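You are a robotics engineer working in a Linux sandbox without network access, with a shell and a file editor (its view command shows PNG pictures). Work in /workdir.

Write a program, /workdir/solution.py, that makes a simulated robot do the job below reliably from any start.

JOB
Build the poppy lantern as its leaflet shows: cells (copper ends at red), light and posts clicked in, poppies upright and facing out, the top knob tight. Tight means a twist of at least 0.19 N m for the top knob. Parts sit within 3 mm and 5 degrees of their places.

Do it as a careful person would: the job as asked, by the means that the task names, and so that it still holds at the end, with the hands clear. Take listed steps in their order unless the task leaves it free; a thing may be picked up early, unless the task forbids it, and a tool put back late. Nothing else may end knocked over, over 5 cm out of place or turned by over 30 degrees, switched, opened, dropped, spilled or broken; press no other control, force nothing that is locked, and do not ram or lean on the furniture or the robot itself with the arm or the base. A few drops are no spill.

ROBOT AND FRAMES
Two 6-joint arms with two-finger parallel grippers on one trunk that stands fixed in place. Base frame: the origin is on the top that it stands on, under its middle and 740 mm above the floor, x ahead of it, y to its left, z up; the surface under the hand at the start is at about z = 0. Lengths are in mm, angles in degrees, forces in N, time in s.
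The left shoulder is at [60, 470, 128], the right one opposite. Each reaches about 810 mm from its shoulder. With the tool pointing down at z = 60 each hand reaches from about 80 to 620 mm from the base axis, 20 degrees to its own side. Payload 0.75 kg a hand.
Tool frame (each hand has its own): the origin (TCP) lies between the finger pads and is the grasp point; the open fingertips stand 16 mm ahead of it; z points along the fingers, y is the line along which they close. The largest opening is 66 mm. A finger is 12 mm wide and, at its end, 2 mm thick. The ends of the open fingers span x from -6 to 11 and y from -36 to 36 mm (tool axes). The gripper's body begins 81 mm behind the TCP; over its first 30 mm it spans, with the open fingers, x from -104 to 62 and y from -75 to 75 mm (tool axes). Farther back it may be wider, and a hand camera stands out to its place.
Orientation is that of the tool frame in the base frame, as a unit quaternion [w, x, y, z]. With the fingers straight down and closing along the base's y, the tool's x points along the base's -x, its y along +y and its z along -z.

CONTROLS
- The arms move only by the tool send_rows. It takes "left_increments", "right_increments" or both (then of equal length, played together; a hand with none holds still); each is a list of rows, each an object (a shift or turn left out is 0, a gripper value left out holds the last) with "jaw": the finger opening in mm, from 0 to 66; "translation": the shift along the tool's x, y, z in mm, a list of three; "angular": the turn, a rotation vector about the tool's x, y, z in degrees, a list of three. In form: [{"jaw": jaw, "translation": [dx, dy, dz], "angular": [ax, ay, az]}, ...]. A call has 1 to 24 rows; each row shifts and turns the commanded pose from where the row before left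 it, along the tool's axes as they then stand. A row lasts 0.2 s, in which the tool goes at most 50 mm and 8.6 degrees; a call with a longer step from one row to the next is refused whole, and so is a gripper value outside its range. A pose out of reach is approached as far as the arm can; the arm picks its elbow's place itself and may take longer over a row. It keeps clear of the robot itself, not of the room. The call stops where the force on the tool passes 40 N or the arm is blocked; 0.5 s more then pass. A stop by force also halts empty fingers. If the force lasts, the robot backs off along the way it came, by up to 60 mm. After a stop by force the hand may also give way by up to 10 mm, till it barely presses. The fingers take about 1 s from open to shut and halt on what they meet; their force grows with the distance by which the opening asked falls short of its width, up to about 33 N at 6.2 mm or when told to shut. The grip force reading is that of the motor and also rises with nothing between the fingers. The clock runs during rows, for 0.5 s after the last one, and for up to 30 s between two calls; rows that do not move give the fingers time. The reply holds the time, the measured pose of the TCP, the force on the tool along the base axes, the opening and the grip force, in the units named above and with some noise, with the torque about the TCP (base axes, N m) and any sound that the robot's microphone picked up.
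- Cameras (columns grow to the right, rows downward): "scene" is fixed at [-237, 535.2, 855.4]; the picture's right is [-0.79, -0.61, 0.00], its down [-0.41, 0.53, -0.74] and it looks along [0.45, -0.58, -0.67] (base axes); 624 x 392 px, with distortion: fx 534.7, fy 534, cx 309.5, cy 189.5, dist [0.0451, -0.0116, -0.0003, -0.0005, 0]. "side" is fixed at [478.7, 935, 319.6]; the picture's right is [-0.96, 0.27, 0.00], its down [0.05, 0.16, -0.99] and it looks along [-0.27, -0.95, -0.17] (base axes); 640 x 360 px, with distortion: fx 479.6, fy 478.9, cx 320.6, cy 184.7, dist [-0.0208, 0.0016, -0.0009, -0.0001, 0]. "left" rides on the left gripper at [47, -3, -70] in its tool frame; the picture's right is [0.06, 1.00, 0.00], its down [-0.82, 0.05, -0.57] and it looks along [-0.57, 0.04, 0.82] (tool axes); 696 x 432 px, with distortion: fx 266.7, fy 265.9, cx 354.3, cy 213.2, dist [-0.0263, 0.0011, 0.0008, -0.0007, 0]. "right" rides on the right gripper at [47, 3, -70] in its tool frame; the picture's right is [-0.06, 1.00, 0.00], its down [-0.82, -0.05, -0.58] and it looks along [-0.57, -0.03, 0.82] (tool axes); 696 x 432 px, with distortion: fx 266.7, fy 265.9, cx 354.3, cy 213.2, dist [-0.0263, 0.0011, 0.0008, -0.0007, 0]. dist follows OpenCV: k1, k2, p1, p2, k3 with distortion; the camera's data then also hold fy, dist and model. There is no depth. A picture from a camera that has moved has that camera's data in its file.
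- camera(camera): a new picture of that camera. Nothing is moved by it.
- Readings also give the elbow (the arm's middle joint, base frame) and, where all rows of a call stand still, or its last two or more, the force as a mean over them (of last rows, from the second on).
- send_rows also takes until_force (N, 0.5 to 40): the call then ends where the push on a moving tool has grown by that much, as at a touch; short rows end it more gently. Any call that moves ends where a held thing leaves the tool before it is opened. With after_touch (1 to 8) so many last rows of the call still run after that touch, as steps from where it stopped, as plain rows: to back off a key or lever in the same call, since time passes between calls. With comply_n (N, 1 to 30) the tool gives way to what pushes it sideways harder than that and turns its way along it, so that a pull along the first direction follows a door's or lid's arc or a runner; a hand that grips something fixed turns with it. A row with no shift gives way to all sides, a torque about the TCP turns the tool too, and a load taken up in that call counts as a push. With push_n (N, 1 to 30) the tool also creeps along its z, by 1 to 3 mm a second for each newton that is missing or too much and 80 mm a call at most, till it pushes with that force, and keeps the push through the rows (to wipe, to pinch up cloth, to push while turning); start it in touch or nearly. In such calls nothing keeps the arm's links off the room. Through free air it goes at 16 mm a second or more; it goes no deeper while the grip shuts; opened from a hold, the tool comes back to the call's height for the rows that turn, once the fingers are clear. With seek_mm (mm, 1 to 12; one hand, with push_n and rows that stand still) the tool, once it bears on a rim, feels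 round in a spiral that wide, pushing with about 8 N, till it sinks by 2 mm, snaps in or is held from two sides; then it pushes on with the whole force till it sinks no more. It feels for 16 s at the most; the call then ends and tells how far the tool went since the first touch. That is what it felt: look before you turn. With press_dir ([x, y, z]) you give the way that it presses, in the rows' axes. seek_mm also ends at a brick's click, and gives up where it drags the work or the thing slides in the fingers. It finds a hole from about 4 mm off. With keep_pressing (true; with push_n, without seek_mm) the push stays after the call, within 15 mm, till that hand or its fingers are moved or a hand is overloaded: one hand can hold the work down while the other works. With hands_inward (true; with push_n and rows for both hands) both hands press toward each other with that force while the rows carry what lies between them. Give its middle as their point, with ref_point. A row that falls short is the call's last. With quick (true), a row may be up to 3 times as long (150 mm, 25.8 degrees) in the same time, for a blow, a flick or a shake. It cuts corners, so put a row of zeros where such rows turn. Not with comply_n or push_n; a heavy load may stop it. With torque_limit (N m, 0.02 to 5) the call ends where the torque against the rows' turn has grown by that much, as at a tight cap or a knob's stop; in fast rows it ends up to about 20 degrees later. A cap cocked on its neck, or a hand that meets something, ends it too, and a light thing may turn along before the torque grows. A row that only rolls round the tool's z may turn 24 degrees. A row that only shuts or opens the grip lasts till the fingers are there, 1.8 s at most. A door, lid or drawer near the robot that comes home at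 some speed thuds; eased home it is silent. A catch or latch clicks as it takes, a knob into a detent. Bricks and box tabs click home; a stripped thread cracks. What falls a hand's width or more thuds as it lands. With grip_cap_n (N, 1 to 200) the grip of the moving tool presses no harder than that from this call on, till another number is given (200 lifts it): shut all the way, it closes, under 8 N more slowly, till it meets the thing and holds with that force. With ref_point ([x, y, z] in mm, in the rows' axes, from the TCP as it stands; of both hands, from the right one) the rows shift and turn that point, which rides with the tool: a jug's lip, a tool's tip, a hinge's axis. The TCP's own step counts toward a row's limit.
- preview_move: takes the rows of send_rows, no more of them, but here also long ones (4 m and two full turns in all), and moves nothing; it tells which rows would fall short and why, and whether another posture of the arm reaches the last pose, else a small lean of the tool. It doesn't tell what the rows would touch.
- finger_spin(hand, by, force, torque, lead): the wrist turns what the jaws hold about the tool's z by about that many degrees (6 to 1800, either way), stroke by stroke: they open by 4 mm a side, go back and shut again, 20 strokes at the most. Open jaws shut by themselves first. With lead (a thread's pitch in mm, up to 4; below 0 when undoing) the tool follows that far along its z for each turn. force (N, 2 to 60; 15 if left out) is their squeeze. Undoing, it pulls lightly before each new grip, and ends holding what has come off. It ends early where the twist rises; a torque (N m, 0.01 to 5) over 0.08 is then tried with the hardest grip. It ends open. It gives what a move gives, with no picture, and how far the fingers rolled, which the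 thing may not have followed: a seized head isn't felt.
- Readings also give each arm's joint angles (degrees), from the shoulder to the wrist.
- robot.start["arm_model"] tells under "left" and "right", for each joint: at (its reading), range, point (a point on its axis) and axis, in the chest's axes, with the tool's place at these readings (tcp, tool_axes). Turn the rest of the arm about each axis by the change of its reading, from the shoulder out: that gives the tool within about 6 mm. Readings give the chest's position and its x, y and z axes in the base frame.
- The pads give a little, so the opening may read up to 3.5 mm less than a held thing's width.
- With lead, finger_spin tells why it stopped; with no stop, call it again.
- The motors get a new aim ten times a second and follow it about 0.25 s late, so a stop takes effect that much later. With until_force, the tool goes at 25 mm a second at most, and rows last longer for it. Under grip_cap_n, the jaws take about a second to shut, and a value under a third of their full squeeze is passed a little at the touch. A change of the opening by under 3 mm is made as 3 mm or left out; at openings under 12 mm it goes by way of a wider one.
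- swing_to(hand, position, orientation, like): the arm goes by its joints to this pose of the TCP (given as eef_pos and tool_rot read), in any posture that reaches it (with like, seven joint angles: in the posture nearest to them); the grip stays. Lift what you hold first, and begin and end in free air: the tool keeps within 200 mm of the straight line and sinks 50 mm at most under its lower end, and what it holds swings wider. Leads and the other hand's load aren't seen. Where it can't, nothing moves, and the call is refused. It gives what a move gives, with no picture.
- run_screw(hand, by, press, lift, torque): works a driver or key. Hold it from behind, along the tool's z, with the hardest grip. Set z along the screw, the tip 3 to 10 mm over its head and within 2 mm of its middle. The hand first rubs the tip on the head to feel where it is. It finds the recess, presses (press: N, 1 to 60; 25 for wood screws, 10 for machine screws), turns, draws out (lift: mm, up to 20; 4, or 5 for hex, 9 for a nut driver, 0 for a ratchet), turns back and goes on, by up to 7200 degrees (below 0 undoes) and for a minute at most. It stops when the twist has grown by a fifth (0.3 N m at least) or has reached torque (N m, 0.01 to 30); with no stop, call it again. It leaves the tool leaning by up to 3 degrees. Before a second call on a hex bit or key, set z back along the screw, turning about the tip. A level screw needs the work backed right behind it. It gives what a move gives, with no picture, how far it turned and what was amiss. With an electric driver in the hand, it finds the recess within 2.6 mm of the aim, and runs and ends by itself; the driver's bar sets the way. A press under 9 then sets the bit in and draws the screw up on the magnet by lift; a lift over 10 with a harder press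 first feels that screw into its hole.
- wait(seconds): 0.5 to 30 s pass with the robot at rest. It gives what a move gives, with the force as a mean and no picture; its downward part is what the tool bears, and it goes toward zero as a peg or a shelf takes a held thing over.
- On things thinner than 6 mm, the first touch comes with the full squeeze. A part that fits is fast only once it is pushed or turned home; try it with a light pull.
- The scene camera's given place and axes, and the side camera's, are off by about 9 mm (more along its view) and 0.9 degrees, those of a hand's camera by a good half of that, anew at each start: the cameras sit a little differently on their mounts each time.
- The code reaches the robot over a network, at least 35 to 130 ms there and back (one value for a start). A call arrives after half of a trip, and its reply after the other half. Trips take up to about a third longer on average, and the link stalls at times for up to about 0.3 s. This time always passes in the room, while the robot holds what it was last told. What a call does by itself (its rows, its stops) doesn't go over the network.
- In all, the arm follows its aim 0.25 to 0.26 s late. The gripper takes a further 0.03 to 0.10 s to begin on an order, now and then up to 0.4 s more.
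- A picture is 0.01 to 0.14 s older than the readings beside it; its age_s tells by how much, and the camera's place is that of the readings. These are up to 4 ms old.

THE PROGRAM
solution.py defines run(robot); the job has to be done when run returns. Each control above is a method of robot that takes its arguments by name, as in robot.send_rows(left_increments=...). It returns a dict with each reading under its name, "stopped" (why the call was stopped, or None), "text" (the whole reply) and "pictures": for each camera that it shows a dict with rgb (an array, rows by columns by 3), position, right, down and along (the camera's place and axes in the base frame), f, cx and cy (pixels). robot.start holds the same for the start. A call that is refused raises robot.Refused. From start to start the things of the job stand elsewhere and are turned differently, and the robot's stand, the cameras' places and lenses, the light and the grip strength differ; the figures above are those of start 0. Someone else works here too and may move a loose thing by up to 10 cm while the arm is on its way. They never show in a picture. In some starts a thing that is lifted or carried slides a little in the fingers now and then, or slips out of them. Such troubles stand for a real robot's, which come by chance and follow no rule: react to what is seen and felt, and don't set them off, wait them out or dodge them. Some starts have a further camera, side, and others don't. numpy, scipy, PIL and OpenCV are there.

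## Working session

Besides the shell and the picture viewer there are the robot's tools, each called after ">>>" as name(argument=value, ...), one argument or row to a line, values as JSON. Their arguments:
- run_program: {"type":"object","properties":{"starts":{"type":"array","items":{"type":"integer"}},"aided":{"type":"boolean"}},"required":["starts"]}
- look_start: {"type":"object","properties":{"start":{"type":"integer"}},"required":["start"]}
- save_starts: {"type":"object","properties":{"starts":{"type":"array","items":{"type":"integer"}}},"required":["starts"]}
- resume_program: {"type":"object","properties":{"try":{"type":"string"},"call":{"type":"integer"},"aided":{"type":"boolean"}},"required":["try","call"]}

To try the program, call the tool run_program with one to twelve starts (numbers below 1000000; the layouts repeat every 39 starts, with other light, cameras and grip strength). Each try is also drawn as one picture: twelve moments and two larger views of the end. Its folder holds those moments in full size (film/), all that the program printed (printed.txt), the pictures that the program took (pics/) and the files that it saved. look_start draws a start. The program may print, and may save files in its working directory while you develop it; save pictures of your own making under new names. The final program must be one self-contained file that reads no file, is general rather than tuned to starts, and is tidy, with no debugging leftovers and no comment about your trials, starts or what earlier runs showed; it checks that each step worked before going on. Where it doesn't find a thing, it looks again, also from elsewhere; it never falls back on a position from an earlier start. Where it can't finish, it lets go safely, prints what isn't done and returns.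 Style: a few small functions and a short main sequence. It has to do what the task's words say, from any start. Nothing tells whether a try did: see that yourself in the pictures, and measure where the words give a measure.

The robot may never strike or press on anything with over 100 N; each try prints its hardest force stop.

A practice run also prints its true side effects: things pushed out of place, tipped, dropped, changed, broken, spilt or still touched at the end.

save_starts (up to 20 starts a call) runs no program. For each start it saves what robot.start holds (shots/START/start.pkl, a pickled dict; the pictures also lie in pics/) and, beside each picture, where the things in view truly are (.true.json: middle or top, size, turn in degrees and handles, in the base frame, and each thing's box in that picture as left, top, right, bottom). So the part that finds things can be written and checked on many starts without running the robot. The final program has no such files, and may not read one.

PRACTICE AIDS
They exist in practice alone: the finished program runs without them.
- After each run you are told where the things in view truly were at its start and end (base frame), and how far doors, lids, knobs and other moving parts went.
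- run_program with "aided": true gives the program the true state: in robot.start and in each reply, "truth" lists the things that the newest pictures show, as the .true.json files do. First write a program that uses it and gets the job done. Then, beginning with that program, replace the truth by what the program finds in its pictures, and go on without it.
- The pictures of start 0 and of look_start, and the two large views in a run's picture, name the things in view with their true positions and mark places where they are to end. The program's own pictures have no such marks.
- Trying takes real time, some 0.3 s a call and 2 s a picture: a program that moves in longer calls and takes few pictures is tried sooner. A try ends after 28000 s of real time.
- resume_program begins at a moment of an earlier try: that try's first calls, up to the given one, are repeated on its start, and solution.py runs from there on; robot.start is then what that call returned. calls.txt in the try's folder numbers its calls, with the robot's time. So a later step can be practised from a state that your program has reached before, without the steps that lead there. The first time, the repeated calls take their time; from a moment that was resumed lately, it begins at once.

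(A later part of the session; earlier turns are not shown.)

```bash
cd /workdir; cat src/f_find.py src/g_calibrate.py src/h_bench.py
```

```text
# ---------------------------------------------------------------- finding things

def span(low, high, count):
    return np.linspace(low, high, count)


def fence(half_x, half_y, z, count=5):
    points = block(span(-half_x, half_x, count), span(-half_y, half_y, count), (z,))
    return points[(np.abs(points[:, :2]) == (half_x, half_y)).any(1)]


class Look:
    """How a thing at rest shows: (colour, weight, points) about its place on the table.

    period is the turn after which it looks the same; rests are the poses it may have about that place;
    spread is how far it may be from one of them.
    """

    def __init__(self, kind, probes, period, spread, rests=(np.eye(4),)):
        self.kind, self.probes, self.period, self.spread, self.rests = kind, probes, period, spread, rests


FLAT = 3, 3, .5, .3, .3, 4
LOOKS = {look.kind: look for look in [
    Look(BASE, [('dark', .8, block(span(-54, 54, 6), span(-54, 54, 6), (26,))), ('dark', -.8, fence(73, 73, 26)),
                ('red', .4, block((27.7,), (-29, -23, 23, 29), (36,)))], 360, FLAT),
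    Look(FRAME, [('dark', 1, np.vstack([fence(47, 47, 6), ring(26, 6, 4)])), ('dark', -.6, square(23, 6)),
                 ('dark', -.6, fence(66, 66, 6))], 90, FLAT),
    Look(ROOF, [('red', 1, block(span(-54, 54, 5), span(-54, 54, 5), (6,))), ('red', -1, fence(69, 69, 6))], 90, FLAT),
    Look(KNOB, [('dark', .6, ring(7, 16, 8)), ('dark', .4, ring(2, 26, 4)), ('dark', -1, ring(22, 16, 12))], 1,
         (3, 3, .5, .3, .3, 10), [turn('z', a) for a in (0, 15, 30)]),
    Look(CELL, [('blue', .6, block(span(-20, 4, 5), (-3, 3), (10,))), ('copper', .5, block((13, 20), (-3, 3), (10,))),
                ('blue', -.6, block((-16, 0), (-14, 14), (10,)))], 360, (3, 3, 3, .01, 6, 4),
         [shift(z=7), shift(z=14)]),
    Look(STICK, [('yellow', 1.5, block(span(-18, 18, 6), (-4, 4), (16,))),
                 ('pale', .4, block(span(-24, 24, 7), (0,), (10,))),
                 ('yellow', -1, np.vstack([block((-33, 33), (0,), (16,)), block((-10, 10), (-16, 16), (16,))]))],
         180, (3, 3, 3, 4, 5, 12), [shift(z=z) @ turn('y', lie) @ turn('z', a) @ shift(z=-35)
                                    for z in (10, 15) for lie in (-91, 91) for a in (0, 22, 45, 67)]),
    Look(POST, [('red', 1, block(span(-52, 38, 9), (-3, 3), (12,))), ('red', -1, block(span(-40, 40, 5), (-17, 17), (12,)))],
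         180, (5, 3, 5, 2, 2, 2), [shift(z=7.5) @ turn('y', lie) @ shift(z=-47) for lie in (-90, 90)]),
    Look(STAND, [('pale', 1, block(span(-102, -22, 4), span(-66, 66, 5), (6,))),
                 ('pale', -1, fence(74, 84, 6) - (45, 0, 0)), ('red', .3, block((0,), POST_SOCKETS, (60,)))], 360, FLAT),
    Look(RACK, [('pale', .3, fence(64, 45, 6)), ('pale', 1, block(RACK_SLOTS, (-34, 0, 34), (95,))),
                ('wood', -1, fence(60, 42, 6)), ('pale', -.5, fence(85, 62, 6)),
                ('pale', -.7, block((-72, -36, 0, 36, 72), (-34, 34), (95,)))], 180, FLAT),
    Look(LEAFLET, [('pale', 1, block((9,), span(-204, 204, 15), (6,))), ('pale', -1, block((-8,), span(-190, 190, 9), (6,))),
                   ('pale', -.3, block((6,), (-220, 220), (6,)))], 360, (3, 5, 1, .3, 1, 2), [turn('y', 25)])]}


class Chart:
    """The colours that some pictures agree on, over a part of the table."""
    CELL, RIM = 3, 75

    def __init__(self, views, low, high):
        self.views, self.layers = views, {}
        axes = [np.arange(a - self.CELL * self.RIM, b + self.CELL * self.RIM, self.CELL) for a, b in zip(low, high)]
        self.grid = np.dstack(np.meshgrid(*axes, 0., indexing='ij'))
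        self.places = self.grid[self.RIM:-self.RIM, self.RIM:-self.RIM]

    def layer(self, colour, z):
        if z not in self.layers:
            points, total = self.grid + (0, 0, z), 0
            for view in self.views:
                near = 9e4 / ((points - view.T[:3, 3]) ** 2).sum(2, keepdims=True)
                total = total + view.colours_at(points) * np.minimum(near, 2).astype(np.float32)
            self.layers[z] = np.moveaxis(total[..., :-1] / (total[..., -1:] + .02), 2, 0).copy()
        return self.layers[z][COLOURS.index(colour)]

    def places_like(self, look, count):
        """The best matching places for a look, as (score, pose on the table)."""
        rows, columns = self.places.shape[:2]
        best, yaws = np.full((rows, columns), -9, np.float32), np.zeros((rows, columns))
        for yaw in range(0, look.period, 4):
            score = np.zeros_like(best)
            for colour, weight, points in look.probes:
                cells = (apply(turn('z', yaw), points)[:, :2] / self.CELL).round().astype(int) + self.RIM
                score += weight / len(points) * sum(self.layer(colour, z)[i:i + rows, j:j + columns]
                                                    for (i, j), z in zip(cells, points[:, 2]))
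            yaws[score > best] = yaw
            best = np.maximum(best, score)
        peaks = np.argwhere(best == ndimage.maximum_filter(best, 9))
        peaks = sorted(map(tuple, peaks), key=lambda at: -best[at])[:count]
        return [(best[at], shift(*self.places[at]) @ turn('z', yaws[at])) for at in peaks]


def table_tone(views):
    """The colour of the table in these pictures: the commonest one on it."""
    points = block(span(80, 440, 40), span(-450, 200, 60), (0,))
    tones = []
    for view in views:
        uv, inside = view.pixels(apply(inv(view.T), points))
        tones.append(sample(view.tones, uv[None])[0, inside & view.clear(points, ())])
    tones = np.vstack(tones)
    hue = tones[:, ::2] - tones[:, 1:2]
    warm = hue[:, 0] - hue[:, 1] > .2
    return np.median(tones[warm & (norm(hue - np.median(hue[warm], 0), axis=1) < .08)], 0)


def best_views(kind, T, views, things, count=4):
    """The pictures that show most of a shape."""
    return sorted(views, key=lambda view: -view.outline(kind, T, things)[2].sum())[:count]


def best_fit(kind, guesses, spread, views, things=(), shaken=0, **options):
    """The best fit from these guesses, each also shaken a few times by its spread."""
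    rng, ways = np.random.default_rng(0), motions(spread)
    guesses = [*guesses] + [T @ twist(rng.normal(0, .6, len(ways)) @ ways) for T in guesses for _ in range(shaken)]
    return max((Fit(kind, T, spread, views, things, **options) for T in guesses),
               key=lambda fit: fit.score * min(1, fit.seen / 30))


def find(kind, chart, things, count=1, riders=()):
    """Up to count things of this kind in the chart's pictures, apart from those known; riders may stand on them."""
    look, found = LOOKS[kind], []
    for match, place in chart.places_like(look, count + 2):
        if match > .5:
            guesses = [place @ rest for rest in look.rests]
            blockers = things + [Thing(rider, place @ T) for rider, T in riders]
            views = best_views(kind, guesses[0], chart.views, blockers)
            fit = best_fit(kind, guesses, look.spread, views, blockers, shaken=8 // len(guesses))
            found += [(match + fit.score, Thing(kind, fit.T))] * int(fit.score > .46)
            DEBUG.append((kind, match, fit.score, fit.T))
    chosen = []
    for merit, thing in sorted(found, key=lambda pair: -pair[0]):
        if merit > 1.05 and all(norm(thing.middle - t.middle) > 12 for t in things + chosen if t.kind is kind):
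            chosen.append(thing)
    return chosen[:count]


def tint(view, colour, points, things):
    """How much of a colour a picture shows at these points, and how many of them it shows."""
    return view.colours_at(points[None])[0, view.clear(points, things)].sum(0)[[COLOURS.index(colour), -1]]


MARKS = {BASE: ('red', block((27.7,), (-29, -23, 23, 29), (38,))), CELL: ('copper', block((13, 17, 21), (0,), (0,)))}
POPPY = block((0,), span(-14, 14, 5), span(50, 70, 5))


def facing(thing, views, things):
    """Above 0 where the red contacts, the copper end or the poppy show at the thing's +x, below 0 at its -x."""
    sums = np.full((2, 2), (0, 1.))
    for view, (side, half) in itertools.product(views, enumerate(QUARTERS[::2])):
        if thing.kind is PANE:
            toward = apply(inv(thing.T @ half), view.T[:3, 3]) - POPPY.mean(0)
            sums[side] += tint(view, 'red', apply(thing.T, POPPY), things) * max(0, toward[0] / norm(toward) - .15)
        elif thing.kind in MARKS:
            colour, points = MARKS[thing.kind]
            sums[side] += tint(view, colour, apply(thing.T @ half, points), things)
    front, back = (sums[:, 0] + .3) / sums[:, 1]
    return front - back


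def table_edge(chart):
    """The y at which the table ends on the right."""
    x, y = chart.grid[:, 0, 0], chart.grid[0, :, 1]
    wood = chart.layer('wood', 0)[(x > 200) & (x < 480)].mean(0)
    return y[np.argmin(np.cumsum(wood[y < -450] - .25))]


DEBUG = []


# ---------------------------------------------------------------- calibration

TABLE = (-30, -620), (600, 260)
JOINT_ERROR, MOUNT_ERROR = [1.5, 1.5, 1.5, 3, 3, 3], [5, 5, 5, .5, .5, .5]


def sight_base(view, near):
    """The base as one uncalibrated picture shows it, within 15 cm of a place."""
    chart = Chart([view], near[:2] - 150, near[:2] + 150)
    (_, place), = chart.places_like(LOOKS[BASE], 1)
    return best_fit(BASE, [place, place @ QUARTERS[1]], (6, 6, 10, 3, 3, 4), [view], shaken=2,
                    reaches=(14, 8, 4, 2.5), slack=.01)


def adjust(arms, sights, base):
    """Sets the arms' joint offsets and camera mounts so that all sights of the base agree.

    Returns the base's pose and the misfit of each sight.
    """
    terms = []
    for view, fit in sights:
        quarter = turn('z', 90 * round(heading((inv(base) @ fit.T)[:2, 0]) / 90))
        noise = np.linalg.inv(fit.sure) + np.diag([.2, .2, .2, .07, .07, .07]) ** 2
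        terms.append((view, inv(fit.T) @ view.T, quarter, np.linalg.inv(np.linalg.cholesky(noise))))
    spread = np.r_[40, 40, 10, np.tile(JOINT_ERROR + MOUNT_ERROR, len(arms))]

    def misfit(x):
        for arm, own in zip(arms, x[3:].reshape(-1, 12)):
            arm.offsets, arm.mount = own[:6], MOUNT[arm.hand] @ twist(own[6:])
        T = base @ shift(*x[:2]) @ turn('z', x[2])
        for view, *_ in terms:
            view.place()
        return np.concatenate([W @ untwist(seen @ inv(view.T) @ T @ Q) for view, seen, Q, W in terms] + [x / spread])

    x = least_squares(misfit, np.zeros(len(spread)), loss='soft_l1', x_scale=spread, max_nfev=25).x
    return base @ shift(*x[:2]) @ turn('z', x[2]), norm(misfit(x)[:-len(x)].reshape(-1, 6), axis=1)


def calibrate(arms, views, base):
    """Calibrates the arms on pictures of the base; returns its pose, or None if the pictures disagree."""
    sights = [(view, sight_base(view, base[:3, 3])) for view in views]
    for _ in range(2):
        sights = [(view, fit) for view, fit in sights if fit.score > .58 and fit.seen > 100]
        if any(sum(view.arm is arm for view, _ in sights) < 6 for arm in arms):
            return None
        base, misfit = adjust(arms, sights, base)
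        DEBUG.append(misfit)
        for view in views:
            view.place()
        sights = [(view, Fit(BASE, base, (3, 3, 3, 1, 1, 1), [view], reaches=(10, 5, 2.5), slack=.01))
                  for view in views]
    return base


# ---------------------------------------------------------------- moving about and looking

PARK = {'left': shift(300, 400, 300) @ DOWN, 'right': shift(320, -400, 290) @ DOWN}
SURVEY = {'right': [(330, -420, 90), (290, -300, 90), (340, -200, 90), (210, -90, 90), (180, -130, -90),
                    (340, -190, -90), (280, -280, -90)],
          'left': [(330, 140, -90), (200, 80, -90), (280, 60, 90)]}
UNSEEN = Kind('unseen', [block((60, 700), (-400, 400), (0, 130)), block((200, 700), (-600, 600), (0, 130)),
                         block((530, 800), (-600, 700), (0, 280)), block((-400, 900), (-900, -560), (0, 900))], step=999)
BEYOND = Kind('beyond', [block((150, 800), (250, 800), (0, 70)), block((520, 800), (200, 800), (0, 280))], step=999)
SEATS = {(STAND, POST): [(shift(0, y, 19), 12) for y in POST_SOCKETS],
         (RACK, PANE): [(shift(x, 0, 5.5), 14) for x in RACK_SLOTS],
         (BASE, CELL): [(shift(0, y, 36), 12) for y in (-26, 26)],
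         (BASE, STICK): [(shift(z=26.5), 12)],
         (BASE, POST): [(Q @ shift(46, 46, 26), 12) for Q in QUARTERS],
         (BASE, PANE): [(Q @ shift(46, 0, 27), 102) for Q in QUARTERS],
         (BASE, FRAME): [(shift(z=120.4), 9)],
         (BASE, ROOF): [(shift(z=126.6), 27)],
         (BASE, KNOB): [(shift(z=167.5), 3)]}
COUNTS = {CELL: 2, STICK: 1, POST: 4, PANE: 4, FRAME: 1, ROOF: 1, KNOB: 1}
FAR = 3, 3, 1.5, .4, .4, 4
SPREADS = {BASE: FLAT, STAND: FAR, RACK: FAR, FRAME: FAR, ROOF: FAR, KNOB: (3, 3, 1.5, .3, .3, 10),
           CELL: (3, 3, 2, .01, 4, 4), STICK: (3, 3, 3, 4, 4, 12), POST: (1.5, 1.5, .7, .8, .8, 3),
           PANE: (1, 1, .5, .4, 1.5, 1)}


def ground(thing):
    """Puts a cell or the stick that seems to be sunk in the table level onto it."""
    rest = {CELL: 7, STICK: 9.7}.get(thing.kind)
    if rest and thing.middle[2] < rest + 1.5:
        thing.T = shift(z=rest - .5 - thing.middle[2]) @ thing.T


def view_pose(point, distance, bearing, slope, roll):
    """The tool pose whose camera sees a point from that bearing and slope, clear of the fingers."""
    return (shift(*point) @ turn('z', bearing) @ turn('y', slope) @ DOWN @ turn('z', roll) @ turn('y', 16)
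            @ shift(.276 * distance - 47, 0, 70 - .961 * distance))


def travel(a, b):
    return norm((a - b) * (2, 1.5, 1.5, 1.2, 1.2, .5))


class Bench:
    """The two arms, and what is known of the things on the table."""

    def __init__(self, robot):
        self.robot, self.arms = robot, [Arm(robot, 'right'), Arm(robot, 'left')]
        self.things, self.rng = [Thing(UNSEEN, np.eye(4))], np.random.default_rng(0)

    def other(self, arm):
        return self.arms[arm is self.arms[0]]

    def of_kind(self, kind):
        return [t for t in self.things if t.kind is kind]

    def besides(self, thing):
        return [t for t in self.things if t is not thing]

    def empty_seats(self, kind, carriers=(BASE, RACK, STAND)):
        seats = [Seat(carrier, place, depth) for carrier in self.things if carrier.kind in carriers
                 for place, depth in SEATS.get((carrier.kind, kind), ())]
        return [seat for seat in seats if all(norm(t.T[:3, 3] - seat.T[:3, 3]) > 10 for t in self.of_kind(kind))]

    def go(self, arm, T, yields=True):
        """Moves the tool to T through free space; the other arm makes way if need be and if it yields."""
        goal, other, body = arm.solve(T), self.other(arm), Space.body(arm.width, arm.load)
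        if goal is None:
            raise Trouble('a place is out of reach')
        space = Space(arm, self.things, other)
        free = space.gap(goal, body) >= min(60 if yields else 25, Space(arm, self.things).gap(goal, body))
        way = space.route(goal, body) if free else None
        if way is None and not yields:
            return False
        if way is None:
            self.go(other, PARK[other.hand], yields=False)
            way = Space(arm, self.things, other).route(goal, body)
        if way is None:
            raise Trouble(f'the {arm.hand} arm has no free way')
        arm.glide(way)
        return True

    def viewpoints(self, arm, point, distances, slopes, ignore=None, count=60):
        """Free tool poses, with their joint angles, from which the camera has the point in sight."""
        space, body, found = Space(arm, self.things, self.other(arm)), Space.body(arm.width, arm.load), []
        for _ in range(60 * count):
            T = view_pose(point, *self.rng.uniform(*np.transpose([distances, (-180, 180), slopes, (-60, 60)])))
            q = arm.solve(T)
            if q is not None and space.gap(q, body) > 25:
                eye = (T @ arm.mount)[:3, 3]
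                if not any(t.kind.hides(apply(inv(t.T), eye), apply(inv(t.T), [point]))[0]
                           for t in self.things if t is not ignore and t.kind is not UNSEEN):
                    found.append((T, q))
            if len(found) == count:
                break
        return found

    def look_from(self, arm, T):
        self.go(arm, T)
        return arm.look()

    def overview(self, arm):
        views = [self.look_from(arm, shift(x, y, 270) @ turn('z', yaw) @ DOWN) for x, y, yaw in SURVEY[arm.hand]]
        arm.wood = table_tone(views)
        return views

    def circle(self, arm, point, count=8):
        """Pictures of a point from postures that differ as much as they can."""
        choice = self.viewpoints(arm, point, (200, 330), (0, 50), count=150)
        chosen = sorted(choice, key=lambda c: travel(c[1], arm.q))[:1]
        while len(chosen) < min(count, len(choice)):
            chosen.append(max(choice, key=lambda c: min(travel(c[1], q) for _, q in chosen)))
        return [self.look_from(arm, T) for T, _ in sorted(chosen, key=lambda c: -c[1][5])]

    def roam(self):
        """Pictures of the whole table, from places drawn afresh."""
        views = []
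        for x, y in (360, -430), (170, -330), (360, -230), (170, -170), (330, -60), (170, 0), (360, 40), (250, 120):
            arm = self.arms[y >= 0]
            choice = self.viewpoints(arm, np.array([x, y, 0]), (300, 400), (0, 40), count=6)
            if choice:
                views.append(self.look_from(arm, min(choice, key=lambda c: travel(c[1], arm.q))[0]))
        return views

    def park(self):
        for arm in sorted(self.arms, key=lambda arm: arm.T[2, 3]):
            if arm.adrift:
                arm.resync()
            self.go(arm, PARK[arm.hand])

    def learn_arms(self):
        """Calibrates the arms on the base; returns the pictures that show the whole table."""
        views, close = [], []
        for attempt in range(3):
            for arm in self.arms:
                self.park()
                views += self.overview(arm)
                (_, base), = Chart([v for v in views if v.arm is self.arms[0]], *TABLE).places_like(LOOKS[BASE], 1)
                close += self.circle(arm, base[:3, 3] + 21 * UP)
            if calibrate(self.arms, views + close, base) is not None:
                return views
        raise Trouble('the cameras could not be calibrated')

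    def riders(self, carrier):
        return [t for t in self.things if t.seat and t.seat.carrier is carrier]

    def fixtures(self, thing):
        """The parts that are fitted to a thing for good and show well."""
        return [t for t in self.riders(thing) if t.home and t.kind in (POST, FRAME, ROOF)]

    def shape(self, thing):
        parts = [(t.kind, t.seat.place) for t in self.fixtures(thing)]
        return assembly([(thing.kind, np.eye(4))] + parts) if parts else thing.kind

    def blockers(self, thing):
        hands = [Thing(hand_kind(round(arm.width)), arm.T) for arm in self.arms]
        loads = [Thing(arm.load.kind, arm.T @ arm.load.grip) for arm in self.arms if arm.load not in (None, thing)]
        return [t for t in self.besides(thing) if t not in self.fixtures(thing)] + hands + loads

    def move(self, thing, T):
        for rider in self.riders(thing):
            rider.T = T @ inv(thing.T) @ rider.T
        thing.T = T

    def locate(self, thing, views, scale=1.):
        """Corrects a thing's pose by these pictures; tells whether they show it."""
        shape, spread, blockers = self.shape(thing), scale * np.array(SPREADS[thing.kind]), self.blockers(thing)
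        guesses = [thing.T]
        if thing.kind is PANE and scale == 1:
            guesses += [thing.seat.T @ shift(x) @ turn('y', lean) for x in (-4, 0, 4) for lean in (-3, 0, 3)]
        fit = best_fit(shape, guesses, spread, views, blockers, shaken=8 // len(guesses))
        log('  locate', thing.kind.name, fit.score, fit.seen, untwist(inv(thing.T) @ fit.T))  #dev
        if fit.score < .62 and scale == 1:
            wide = best_fit(shape, [thing.T], spread * 3, views, blockers, shaken=24, reaches=(14, 8, 4, 2.5))
            log('  wide', wide.score, wide.seen, untwist(inv(thing.T) @ wide.T))  #dev
            fit = wide if wide.score > fit.score + .04 and wide.seen > .7 * fit.seen else fit
        if fit.score < .5 or fit.seen < 20:
            return False
        self.move(thing, fit.T)
        ground(thing)
        return True

    def count(self, kind):
        return len(self.of_kind(kind) + [arm for arm in self.arms if arm.load and arm.load.kind is kind])

    def search_seats(self, kind, carriers, views):
        """Looks in the empty seats of these carriers for missing things of a kind."""
        found = []
        for seat in self.empty_seats(kind, carriers) if self.count(kind) < COUNTS[kind] else ():
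            guesses = [seat.T @ turn('y', lean) for lean in ((-3, 0, 3) if kind is PANE else (0,))]
            near = best_views(kind, seat.T, views, self.things)
            fit = best_fit(kind, guesses, SPREADS[kind], near, self.things, shaken=2, reaches=(5, 3, 2.5))
            log('  seat', kind.name, seat.carrier.kind.name, fit.score, fit.seen)  #dev
            found += [(fit.score, Thing(kind, fit.T, seat))] * int(fit.score > .42)
        found = [thing for _, thing in sorted(found, key=lambda pair: -pair[0])][:COUNTS[kind] - self.count(kind)]
        self.things += found
        return found

    def find_carrier(self, kind, chart):
        """Finds the base, the stand or the rack, which takes along what it carries."""
        for known in self.of_kind(kind):
            if not self.locate(known, best_views(kind, known.T, chart.views, self.besides(known))):
                riders = [(t.kind, t.seat.place) for t in self.riders(known)]
                for found in find(kind, chart, [], riders=riders):
                    twins = [found.T @ Q for Q in QUARTERS[::2 if kind is RACK else 4]]
                    self.move(known, max(twins, key=lambda T: T[:3, 0] @ known.T[:3, 0]))
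        if not self.of_kind(kind):
            riders = [(PANE, place) for place, _ in SEATS.get((kind, PANE), ()) if kind is RACK]
            self.things += find(kind, chart, self.things, riders=riders)

    def take_stock(self, views):
        """Finds everything on the table anew."""
        chart = Chart(views, *TABLE)
        self.things = [t for t in self.things if t.kind not in (UNSEEN, *COUNTS) or t.seat and t.seat.carrier]
        if not self.things:
            self.things = [Thing(WALL, shift(y=table_edge(chart))), Thing(BEYOND, np.eye(4))]
        for kind in BASE, STAND, RACK:
            self.find_carrier(kind, chart)
        if not self.of_kind(LEAFLET):
            self.things += find(LEAFLET, chart, self.things)
        self.search_seats(POST, (STAND,), views)
        panes = self.search_seats(PANE, (RACK,), views)
        if sum(facing(pane, views, self.besides(pane)) for pane in panes) < 0:
            for pane in panes:
                pane.T, pane.seat.place = pane.T @ QUARTERS[2], pane.seat.place @ QUARTERS[2]
        for kind in ROOF, FRAME, KNOB, CELL, STICK, POST:
            if self.count(kind) < COUNTS[kind]:
                self.things += find(kind, chart, self.things, COUNTS[kind] - self.count(kind))
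        for thing in self.things:
            ground(thing)
        for t in self.things: log(t.kind.name, t.middle, heading(t.T[:2, 0]), t.T[:3, 2], facing(t, views, self.besides(t))) if not t.home else 0  #dev
        keep('stock', views, self.things)  #dev

    def survey(self):
        """Calibrates the arms and looks till everything is found."""
        self.take_stock(self.learn_arms())
        for _ in range(3):
            if all(self.count(kind) == COUNTS.get(kind, 1) for kind in LOOKS) and self.count(PANE) == COUNTS[PANE]:
                break
            self.rescan()
        if not self.of_kind(BASE):
            raise Trouble('the base was not found')

    def rescan(self):
        self.park()
        self.things.append(Thing(UNSEEN, np.eye(4)))
        self.take_stock(self.roam())
```

```bash
cd /workdir; cat src/i_plan.py src/j_build.py; cat src/x_dev.py src/y4.py src/y5.py
```

```text
# ---------------------------------------------------------------- choosing grasps

LEANS = 0, -15, 15, -30, 30, -45, 45, -60, 60
LYING = turn('y', -90)
HOVER = 55
CLICK = 22


def turns(axis, angles):
    return [turn(axis, angle) for angle in angles]


def grasps(points, frames, leans, beyond, across=3):
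    """Tool poses from above, the fingertips so far beyond a point, each with a cost; the first point is best."""
    return [(shift(*point) @ frame @ turn('y', lean) @ DOWN @ shift(-across, 0, beyond - 15 - abs(lean) / 30),
             norm(np.subtract(point, points[0])) / 8) for point in points for frame in frames for lean in leans]


class Part:
    """How a kind of thing is handled.

    dip is how far the fingers go down around it; twins are the turns that leave it the same;
    rests are its poses when it is set down on the table for a new grasp;
    press is the force with which it is felt into its seat; spin is how far it may turn about its z in the fingers.
    """

    def __init__(self, kind, width, dip, grasps, twins, rests=(), press=0, spin=0):
        self.kind, self.width, self.dip, self.grasps, self.twins, self.rests = kind, width, dip, grasps, twins, rests
        self.press, self.spin, self.opening = press, spin, max(width + 11, 17)
        self.body = Space.body(self.opening)


def crosswise(rolls):
    return [turn('z', roll) @ inv(LYING) @ half for roll in rolls for half in QUARTERS[::2]]


EIGHTHS = turns('z', range(0, 360, 45))
PARTS = {part.kind: part for part in [
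    Part(CELL, 14, 15, grasps(block((0, -6, 6, -12, 12), (0,), (0,)), QUARTERS[::2], LEANS[:7], 4.5),
         turns('x', (0, -11, 11, -22, 22, -33, 33)), [E @ shift(z=7) for E in EIGHTHS], CLICK),
    Part(STICK, 18, 19, grasps(block((0,), (0,), (42, 50, 30)), crosswise((0, -14, 14)), LEANS, 5.5),
         QUARTERS, [E @ shift(z=10) @ turn('y', -91.5) @ shift(z=-30) for E in EIGHTHS], CLICK, 8),
    Part(POST, 16, 34, grasps([(0, 0, 82)], QUARTERS[:1], LEANS, 11) + grasps([(0, 0, 66)], crosswise((0,)), LEANS, 5),
         QUARTERS, [E @ shift(z=8) @ LYING @ shift(z=-46) for E in EIGHTHS], CLICK),
    Part(PANE, 3, 22, grasps(block((0,), (0, -12, 12), (83,)), QUARTERS[1::2], LEANS, 10), QUARTERS[:1]),
    Part(FRAME, 21, 25, grasps([(0, 0, 17)], turns('z', (0, 22, 45, 68)), LEANS[:7], 6), QUARTERS, QUARTERS[:1], 9, 2),
    Part(ROOF, 28, 16, grasps([(0, 0, 31)], turns('z', (0, 22, 45, 68)), LEANS[:7], 6), QUARTERS, QUARTERS[:1], 9, 2),
    Part(KNOB, 24, 25, grasps([(0, 0, 14.5)], [turn('z', 22.5)], LEANS, 7, 0), EIGHTHS, QUARTERS[:1])]}


def topside(thing):
    """The roll of a round thing that brings its upper side to +x, where its grasps come from."""
    return turn('z', heading(thing.T[2, :2]) if thing.kind is STICK else 0)


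def strain(q, T):
    """How awkward a posture is: by the tool's lean, a stretched elbow and joints near their ends."""
    near = np.maximum(0, 15 - np.minimum(q - LOWEST, HIGHEST - q))
    return 6 * (1 + T[2, 2]) + max(0, 45 - q[2]) / 12 + near.sum() / 10 + abs(q[3]) / 90 + abs(q[5]) / 400


class Planner:
    """Finds the arm and the grasp that take a thing to a seat, if need be by way of another place."""

    def __init__(self, bench, thing):
        self.bench, self.thing, self.part = bench, thing, PARTS[thing.kind]
        self.spaces = {arm: Space(arm, bench.besides(thing)) for arm in bench.arms}
        self.spin = topside(thing)
        self.grasps = [self.spin @ G for G, _ in self.part.grasps]
        self.extras = [extra for _, extra in self.part.grasps] + [0]

    def cost(self, arm, T, depth):
        """What it costs to come straight down to the tool pose T; infinite without reach or room."""
        way, gaps = [], []
        for z in 0, 8, self.part.dip, depth + 25, max(HOVER, depth + 30):
            way.append(arm.solve(shift(z=z) @ T))
            if way[-1] is None:
                return np.inf
        for q in way + [way[3] - RUN_UP]:
            gaps.append(self.spaces[arm].gap(q, self.part.body))
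            if gaps[-1] < (2 if len(gaps) > 1 else -1):
                return np.inf
        return strain(way[0], T) + max(0, 1 - gaps[0]) + max(0, 8 - min(gaps[1:])) / 2

    def options(self, T, depth, holds):
        """For each hold (arm, grasp's index) that works with the thing at T: its cost and the best twin."""
        found = {}
        for arm, k in holds:
            cost, i = min((self.cost(arm, T @ S @ self.grasps[k], depth), i) for i, S in enumerate(self.part.twins))
            if cost < np.inf:
                found[arm, k] = cost + self.extras[k] / 2, self.part.twins[i]
        return found

    def stations(self):
        """Free places where the thing can be set down: near the right arm, and between the arms."""
        kind, space = self.thing.kind, self.spaces[self.bench.arms[0]]
        seats = self.bench.empty_seats(kind, (BASE, RACK) if kind is PANE else (STAND,))
        if kind is PANE:
            return seats + [Seat(seat.carrier, seat.place @ QUARTERS[2], seat.depth) for seat in seats]
        spots, radius = block(span(130, 450, 17), span(-380, 160, 28), (0,)), max(norm(kind.half[:2]), kind.half[2])
        room = np.array([space.clearance(np.array([[x, y, 5, radius]])) for x, y, _ in spots])
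        chosen = {np.argmax(np.minimum(room, 45) - norm(spots - (x, y, 0), axis=1) / 6)
                  for x, y in ((230, -120), (330, -280), (200, 20))}
        return seats + [Seat(None, shift(*spots[k]) @ rest @ inv(self.spin))
                        for k in chosen if room[k] > 8 for rest in self.part.rests]

    def plan(self, seats, direct=True):
        """The next move toward one of the seats: the arm, its grasp, where to, and the twin to put there."""
        thing = self.thing
        holds = list(itertools.product(self.bench.arms, range(len(self.grasps))))
        if thing.grip is None:
            here = self.options(thing.T, thing.seat.depth if thing.seat else 0, holds)
        else:
            here = {(arm, len(self.grasps)): (0, np.eye(4)) for arm in self.bench.arms if arm.load is thing}
            self.grasps.append(inv(thing.grip))
        moves = [(here[h][0] + 1.5 * cost, h, seat, twin)
                 for seat in seats if direct for h, (cost, twin) in self.endings(seat, here).items()]
        if min((move[0] for move in moves), default=np.inf) > (10 if thing.grip is None else 14):
            finish = {}
            for seat in seats:
                for h, (cost, _) in self.endings(seat, holds).items():
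                    finish[h] = min(1.5 * cost, finish.get(h, np.inf))
            useful = sorted(here, key=lambda h: here[h][0])[:12] + sorted(finish, key=finish.get)[:20]
            for seat in self.stations():
                there = self.options(seat.T, seat.depth, dict.fromkeys(useful))
                onward = min((there[h][0] + finish[h] for h in there if h in finish),
                             default=30 + norm(seat.T[:2, 3] - (250, -170)) / 20)
                moves += [(here[h][0] + there[h][0] + 4 + onward, h, seat, there[h][1]) for h in there if h in here]
        if not moves:
            raise Trouble(f'no grasp takes the {thing.kind.name} on')
        cost, (arm, k), seat, twin = min(moves, key=lambda move: move[0])
        self.total = cost  #dev
        return arm, here[arm, k][1] @ self.grasps[k], seat, twin

    def endings(self, seat, holds):
        """The options at a final seat; the knob has to be held along its axis to be turned."""
        upright = [h for h in holds if self.thing.kind is not KNOB or self.grasps[h[1]][2, 2] < -.99]
        return self.options(seat.T, seat.depth, upright)


# ---------------------------------------------------------------- handling

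FINGERTIP = 3, 0, 10
TIGHT = .36  # the wrist's reading, friction included, at which the knob's twist is well over 0.19 N m


def state(arm, ref):  #dev
    r = arm.reply; h = arm.hand  #dev
    return untwist(arm.T @ inv(ref))[3:], arm.T[:3, 3] - ref[:3, 3], 'F', np.array(r[h + '_wrist_force']), 'w', arm.width, r[h + '_gripper_force']  #dev


def holds(arm, kind):
    return PARTS[kind].width / 3 < arm.width < PARTS[kind].width + 4


def leeway(thing):
    """The ways in which a thing may have shifted between the flat pads, as twists in its own frame."""
    pads = inv(thing.grip) @ shift(*FINGERTIP)
    slides = [untwist(pads @ twist(v) @ inv(pads)) for v in np.diag([2, .15, 2, .3, 2.5, .3])]
    return np.array(slides + [(0, 0, 0, 0, 0, PARTS[thing.kind].spin)])


def lower(arm, T, depth, clicks):
    """Goes down step by step from just above the seat, till the load clicks or is borne."""
    z = depth + 2.5
    while not arm.clicked and arm.height(T) > -4 and arm.height(T) - z < 20:
        z -= 10 if 15 < z < depth - 15 else 3
        arm.plumb(T, z)
        log('  z', z, *state(arm, T))  #dev
        height = arm.height(T)
        if arm.support > (27 if clicks and height < 7.5 else 17 if 8 < height < depth - 15 else 11):
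            break


def push_home(arm, T, depth, press):
    """Lowers the load into its seat, which the tool pose T stands for; tells whether it is home."""
    arm.clicked, clicks = False, press == CLICK
    lower(arm, T, depth, clicks)
    for _ in range(2):
        if press and not arm.clicked and arm.height(T) > (-4 if clicks else 3.5):
            if not arm.adrift:
                arm.plumb(T, arm.height(T) - 1.5)
            arm.feel(press)
            log('  seek', *state(arm, T))  #dev
    if not arm.adrift:
        arm.plumb(T, arm.height(T) - 1)
    return arm.clicked or -4 < arm.height(T) < (2 if clicks else 3.5)


def tighten(arm):
    """Turns the knob down its stud, stroke by stroke; tells whether it got tight."""
    for _ in range(16):
        while arm.q[5] < 128:
            arm.roll(22 if arm.torque < .13 else 4)
            if arm.torque > .1: log('  roll', arm.q[5], arm.goal[5] - arm.q[5], arm.torque, arm.width, arm.support)  #dev
            if arm.torque >= TIGHT:
                arm.roll(-2)
                return True
        arm.jaw(PARTS[KNOB].opening)
        arm.roll(-270)
        arm.jaw(0)
        log('  stroke', arm.T[:3, 3], arm.width, arm.support)  #dev
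        if not holds(arm, KNOB):
            raise Trouble('the knob has come off its stud')
    return False


class Builder(Bench):
    """Takes parts to their seats."""
    last = None

    def see(self, thing, views, scale=1.):
        if not self.locate(thing, views, scale):
            keep('lost', views, [thing])  #dev
            if thing.kind in COUNTS:
                self.things.remove(thing)
            raise Trouble(f'the {thing.kind.name} is not where it was')

    def pick(self, arm, thing, G):
        """Takes a thing with the grasp G, unless it turns out to lie so differently that another may be needed."""
        part, depth, before = PARTS[thing.kind], thing.seat.depth if thing.seat else 0, thing.T
        G = inv(topside(thing)) @ G
        arm.jaw(part.opening)
        self.go(arm, shift(z=HOVER) @ thing.T @ topside(thing) @ G)
        views = [arm.look()]
        if thing.seat and thing.seat.carrier:
            self.locate(thing.seat.carrier, views)
        self.see(thing, views)
        if thing.kind is CELL: log('  facing', facing(thing, views, self.besides(thing)))  #dev
        if thing.kind is CELL and facing(thing, views, self.besides(thing)) < -.2:
            thing.T = thing.T @ QUARTERS[2]
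        if norm(apply(thing.T, thing.kind.middle + (9, 0, 0)) - apply(before, thing.kind.middle + (9, 0, 0))) > 14:
            return
        arm.settle(shift(z=part.dip) @ thing.T @ topside(thing) @ G, FINGERTIP, .8)
        views.append(arm.look())
        self.see(thing, views, .5)
        keep('pick', views, [thing])  #dev
        T = thing.T @ topside(thing) @ G
        arm.plumb(T, 0, 5)
        log('  down', *state(arm, T))  #dev
        arm.jaw(0)
        log('  shut', *state(arm, T))  #dev
        self.things.remove(thing)
        if not holds(arm, thing.kind):
            arm.jaw(part.opening)
            arm.rise(T, HOVER)
            raise Trouble(f'the fingers missed the {thing.kind.name}')
        centred = T @ twist(untwist(inv(T) @ arm.T) * (1, 0, 1, 0, 1, 0))
        arm.load, thing.grip, thing.seat = thing, inv(centred) @ thing.T, None
        arm.rise(T, depth + 30)
        log('  up', *state(arm, shift(z=depth + 30) @ T))  #dev
        self.check_grip(arm, [arm.look()])

    def check_grip(self, arm, views, scale=1.):
        """Finds how the load sits in the hand, whose own picture is the last; tells whether it was seen."""
        thing, tool, blockers = arm.load, views[-1].tool, self.blockers(arm.load)
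        if not holds(arm, thing.kind):
            raise Trouble(f'the {thing.kind.name} has slipped out')
        guesses = [tool @ thing.grip @ E for E in EIGHTHS[:2 if thing.kind is STICK else 1]]
        fit = best_fit(thing.kind, guesses, scale * leeway(thing), views, blockers, shaken=4, slack=.15)
        log('  grip', fit.score, fit.seen, untwist(inv(tool @ thing.grip) @ fit.T))  #dev
        if fit.score < .6:
            slides = [tool @ shift(x, 0, z) @ turn('y', a) @ thing.grip
                      for x, z, a in block((-5, 0, 5), (-4, 2, 8), (-10, 0, 10))]
            wide = best_fit(thing.kind, slides, leeway(thing), views, blockers, slack=.15)
            log('  slid?', wide.score, wide.seen, untwist(inv(tool @ thing.grip) @ wide.T))  #dev
            fit = wide if wide.score > fit.score + .04 and wide.seen > .7 * fit.seen else fit
        fit = Fit(thing.kind, fit.T, np.full(6, .6), views, blockers, (2.5, 2.5), .15)
        log('  fine', fit.score, fit.seen, untwist(inv(tool @ thing.grip) @ fit.T))  #dev
        seen = fit.score > .5
        if seen:
            thing.grip = inv(arm.T) @ fit.T
        thing.T = arm.T @ thing.grip
        keep('grip', views, [thing])  #dev
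        return seen

    def watch(self, arm, point):
        """A picture of a point from the side, by the other arm, if that gets near enough."""
        other = self.other(arm)
        choice = self.viewpoints(other, point, (200, 330), (50, 78), count=30)
        for T, _ in sorted(choice, key=lambda c: travel(c[1], other.q) + .5 * norm(c[0][:3, 3] - point))[:3]:
            if self.go(other, T, yields=False):
                return [other.look()]
        return []

    def sight(self, arm, seat):
        """Measures the seat's carrier and the load in the same pictures; tells whether the load was seen."""
        carrier = seat.carrier
        views = self.watch(arm, apply(seat.T, (0, 0, seat.depth + 10))) + [arm.look()]
        keep('sight', views, [carrier, *self.riders(carrier)])  #dev
        self.see(carrier, views)
        shape, blockers = self.shape(carrier), self.blockers(carrier)
        for view in views:
            fit = Fit(shape, carrier.T, (.7, .7, .7, .25, .25, .25), [view], blockers, (4, 2.5), .01)
            log('  anchor', view.arm.hand, fit.score, fit.seen, untwist(inv(carrier.T) @ fit.T))  #dev
            if fit.score > .5:
                view.T, view.tool = carrier.T @ inv(fit.T) @ view.T, carrier.T @ inv(fit.T) @ view.tool
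        return self.check_grip(arm, views, .7)

    def set_down(self, arm, T):
        arm.settle(shift(z=5) @ T, FINGERTIP, 2)
        arm.plumb(T, -2.5, 3)
        log('  set', *state(arm, T))  #dev
        return T

    def insert(self, arm, seat, twin):
        """Puts the load into a seat on a carrier; returns the tool's pose there."""
        thing, aside = arm.load, np.zeros(2)
        press = PARTS[thing.kind].press if seat.carrier.kind is BASE else 0
        for _ in range(4):
            if not self.sight(arm, seat):
                continue
            T = shift(*aside) @ seat.T @ twin @ inv(thing.grip)
            if thing.kind is KNOB:
                self.go(self.other(arm), PARK[self.other(arm).hand], yields=False)
            arm.settle(shift(z=seat.depth + 2.5) @ T, apply(thing.grip, (0, 0, thing.kind.bottom)), .4)
            if push_home(arm, T, seat.depth, press) and (thing.kind is not KNOB or tighten(arm)):
                return T
            log('BLOCKED')  #dev
            keep('blocked', [self.other(arm).look(), arm.look()], [Thing(thing.kind, arm.T @ thing.grip), seat.carrier])  #dev
            arm.rise(T, seat.depth + 25)
            aside = self.rng.uniform(-.8, .8, 2)
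        raise Trouble(f'the {thing.kind.name} does not go in')

    def place(self, arm, seat, twin):
        thing, part = arm.load, PARTS[arm.load.kind]
        self.go(arm, shift(z=seat.depth + 25) @ seat.T @ twin @ inv(thing.grip))
        T = self.insert(arm, seat, twin) if seat.carrier else self.set_down(arm, seat.T @ twin @ inv(thing.grip))
        arm.jaw(part.opening)
        log('  open', *state(arm, T))  #dev
        arm.load, thing.grip, thing.T, thing.seat = None, None, seat.T, seat
        self.things.append(thing)
        arm.rise(T @ turn('z', arm.q[5] - inverse(arm.hand, T)[5]), HOVER)
        views = [self.other(arm).look(), arm.look()]
        fit = best_fit(thing.kind, [seat.T], (2, 2, 3, 3, 3, 3), views, self.blockers(thing), shaken=6)
        log('  placed', fit.score, fit.seen, untwist(inv(seat.T) @ fit.T))  #dev
        keep('placed', views, [Thing(thing.kind, fit.T), *self.of_kind(BASE)])  #dev

    def advance(self, kind):
        """Moves one part of a kind on: into the lantern, or to a place where it can be grasped better."""
        held = [arm.load for arm in self.arms if arm.load]
        loose = sorted((t for t in self.of_kind(kind) if not t.home), key=lambda t: norm(t.middle - SHOULDER['right']))
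        if not held + loose:
            raise Trouble(f'a {kind.name} was not found')
        thing = min(held + loose, key=lambda t: t is not self.last and t not in held)
        seats, self.last = self.empty_seats(kind, (BASE,)), thing
        arm, G, seat, twin = Planner(self, thing).plan(seats)
        if not held:
            log('PICK', thing.kind.name, arm.hand, 'lean', np.degrees(np.arccos(-(thing.T @ G)[2, 2])), seat in seats, 'call', self.robot.n)  #dev
            self.pick(arm, thing, G)
        else:
            log('PLACE lean', np.degrees(np.arccos(-(seat.T @ twin @ inv(thing.grip))[2, 2])), seat in seats, 'call', self.robot.n)  #dev
            self.place(arm, seat, twin)
            thing.home = seat in seats

    def recover(self):
        """Gets the hands clear after a setback, and finds out how things stand."""
        for arm in self.arms:
            if arm.load:
                arm.note(self.robot.wait(seconds=1.5))
                arm.load = arm.load if holds(arm, arm.load.kind) else None
            if not arm.load:
                arm.jaw(max(arm.width, 30))
        self.rescan()

    def fit_all(self, kind):
        setbacks = 0
        for _ in range(8 * COUNTS[kind] + 16):
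            if sum(t.home for t in self.of_kind(kind)) == COUNTS[kind]:
                return
            checkpoint(self, kind)  #dev
            try:
                self.advance(kind)
            except Trouble as trouble:
                setbacks += 1
                print(f'Setback: {trouble}.')
                if setbacks > 2:
                    break
                self.recover()
        raise Trouble(f'a {kind.name} could not be fitted')


import pickle, time, traceback, io, os, sys
np.set_printoptions(suppress=True, linewidth=250, precision=2)
REC = []; NOTES = []
def log(*a):
    s = ' '.join(str(np.round(x, 2) if isinstance(x, (float, np.floating)) else x) for x in a)
    print(' '.join(s.replace('[ ', '[').replace('[ ', '[').replace('[ ', '[').split()).rjust(0) if not s.startswith(' ') else ' ' + ' '.join(s.split()).replace('[ ', '['), flush=True)
class Spy:
    def __init__(s, robot): s.robot, s.start, s.Refused, s.n, s.known, s.where, s.tcp = robot, robot.start, robot.Refused, 0, set(robot.start), {}, {}; s.track(robot.start)
    def track(s, r):
        for h in 'left', 'right':
            if h + '_eef_pos' in r: s.tcp[h] = np.array(r[h + '_eef_pos'])
        for t in r.get('truth') or []:
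            if 'centre' not in t or t['name'].split()[-1] not in 'base pane frame roof cell stick post knob rack stand'.split(): continue
            c = np.array(t['centre'], float); old = s.where.setdefault(t['name'], []); full = len(old) >= {'poppy pane': 4, 'grooved post': 4, 'lantern cell': 2}.get(t['name'], 1)
            d = min((norm(c - o) for o in old), default=1e3)
            if d > 8:
                if full and min(norm(c - p) for p in s.tcp.values()) > 110: log('TRUTH moved', t['name'], min(old, key=lambda o: norm(c - o)), '->', c, 'tilt', t['tilt'], 'call', s.n)
                old.append(c)
    def __getattr__(s, name):
        def call(**k):
            r = getattr(s.robot, name)(**k); s.n += 1; s.last = r
            if name == 'camera': s.track(r)
            else: s.track({a: b for a, b in r.items() if a != 'truth'})
            extra = {a: b for a, b in r.items() if a not in s.known and a not in ('truth', 'taken') and 'allow a turn' not in a and 'mean force' not in a and not a.startswith('stopped in')}
            if extra or r.get('stopped'): log('   CALL', s.n, name, str(r.get('stopped'))[:140], *extra.values())
            return r
        return call
def keep(tag, views, items):
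    REC.append((tag, [(cv2.imencode('.png', v.rgb)[1], v.arm.hand, v.T.copy(), v.tool.copy(), v.focus, v.centre, v.dist, v.arm.width, v.arm.wood, v.arm.mount, [(k.name, g) for k, g in v.load]) for v in views], [(t.kind.name, t.T.copy()) for t in items]))
ALL = {k.name: k for k in list(globals().values()) if isinstance(k, Kind)}
STATES = {}
def checkpoint(B, kind):
    pack = lambda t: t and dict(kind=t.kind.name, T=t.T, grip=t.grip, home=t.home, seat=t.seat and (t.seat.carrier and t.seat.carrier.kind.name, t.seat.place, t.seat.depth))
    STATES[B.robot.n] = dict(kind=kind.name, things=[pack(t) for t in B.things], arms=[dict(offsets=a.offsets, mount=a.mount, wood=a.wood, aim=a.aim, lead=a.lead, adrift=a.adrift, load=pack(a.load)) for a in B.arms])
def restore(B, st):
    def unpack(d):
        if d is None: return None
        t = Thing(ALL[d['kind']], d['T'], d['seat']); t.grip, t.home = d['grip'], d['home']; return t
    B.things = [unpack(d) for d in st['things']]
    for t in B.things:
        if t.seat: t.seat = Seat(t.seat[0] and B.of_kind(ALL[t.seat[0]])[0], *t.seat[1:])
    for a, d in zip(B.arms, st['arms']): a.__dict__.update(d, load=unpack(d['load']))
    return ALL[st['kind']]
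def run(robot):
    spy = Spy(robot)
    try: main(spy)
    except Exception: traceback.print_exc(file=sys.stdout)
    pickle.dump(REC, open('rec.pkl', 'wb')); pickle.dump(STATES, open('states.pkl', 'wb'))
    for _ in range(30): print(' ' * 90)
def main(robot):
    B = Builder(robot); B.survey(); log('calls', robot.n)
    for kind in COUNTS: B.fit_all(kind)
    B.park(); log('Done', robot.n)
def truth(robot, h='left'):
    r = robot.camera(camera=h)
    return [(t['name'][-4:], *t['centre'], t['yaw']) for t in r['truth'] if t['name'] in ('top knob', 'lantern base', 'lantern roof')]
def roll(arm, angle, step=22, **options):
    count = int(np.ceil(abs(angle) / step)); row = {'angular': [0, 0, round(angle / count, 2)]}
    arm.note(arm.robot.send_rows(**{arm.hand + '_increments': [row] * count}, **options))
    arm.aim[5] += count * row['angular'][2]
def main(robot):
    B = Builder(robot); restore(B, pickle.load(open('/workdir/runs/019_start3/states.pkl', 'rb'))[565])
    arm = B.arms[0]; arm.aim = arm.reading - sag(arm.reading); arm.resync(); T0 = forward('right', [67.39, -0.7, 98.19, 1.36, 82.22, -13.04]); log(arm.q, truth(robot))
    def show(tag):
        r = arm.reply; log(tag, 't', r['time_s'], 'j6', arm.q[5], 'lag', arm.goal[5] - arm.q[5], 'd', arm.T[:3, 3] - T0[:3, 3], 'F', r['right_wrist_force'][2], 'M', r['right_torque'][2], 'w', arm.width)
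    q0 = arm.q[5]; 
    for off in 5, 4, 3, 2.2, 1.5, .8:
        T = shift(y=off) @ T0 @ turn('z', -135 - q0)
        arm.glide([inverse(arm.hand, shift(z=15) @ T)]); arm.settle(shift(z=5) @ T, (0, 0, 20), .3); show('settled')
        for z in 2, -1, -4, -6:
            arm.plumb(T, z)
            if arm.support > 9: break
        show('down'); log(truth(robot))
        arm.rise(T, 9); show('up'); t = truth(robot); log(t)
        if t[1][3] > 146: break
```

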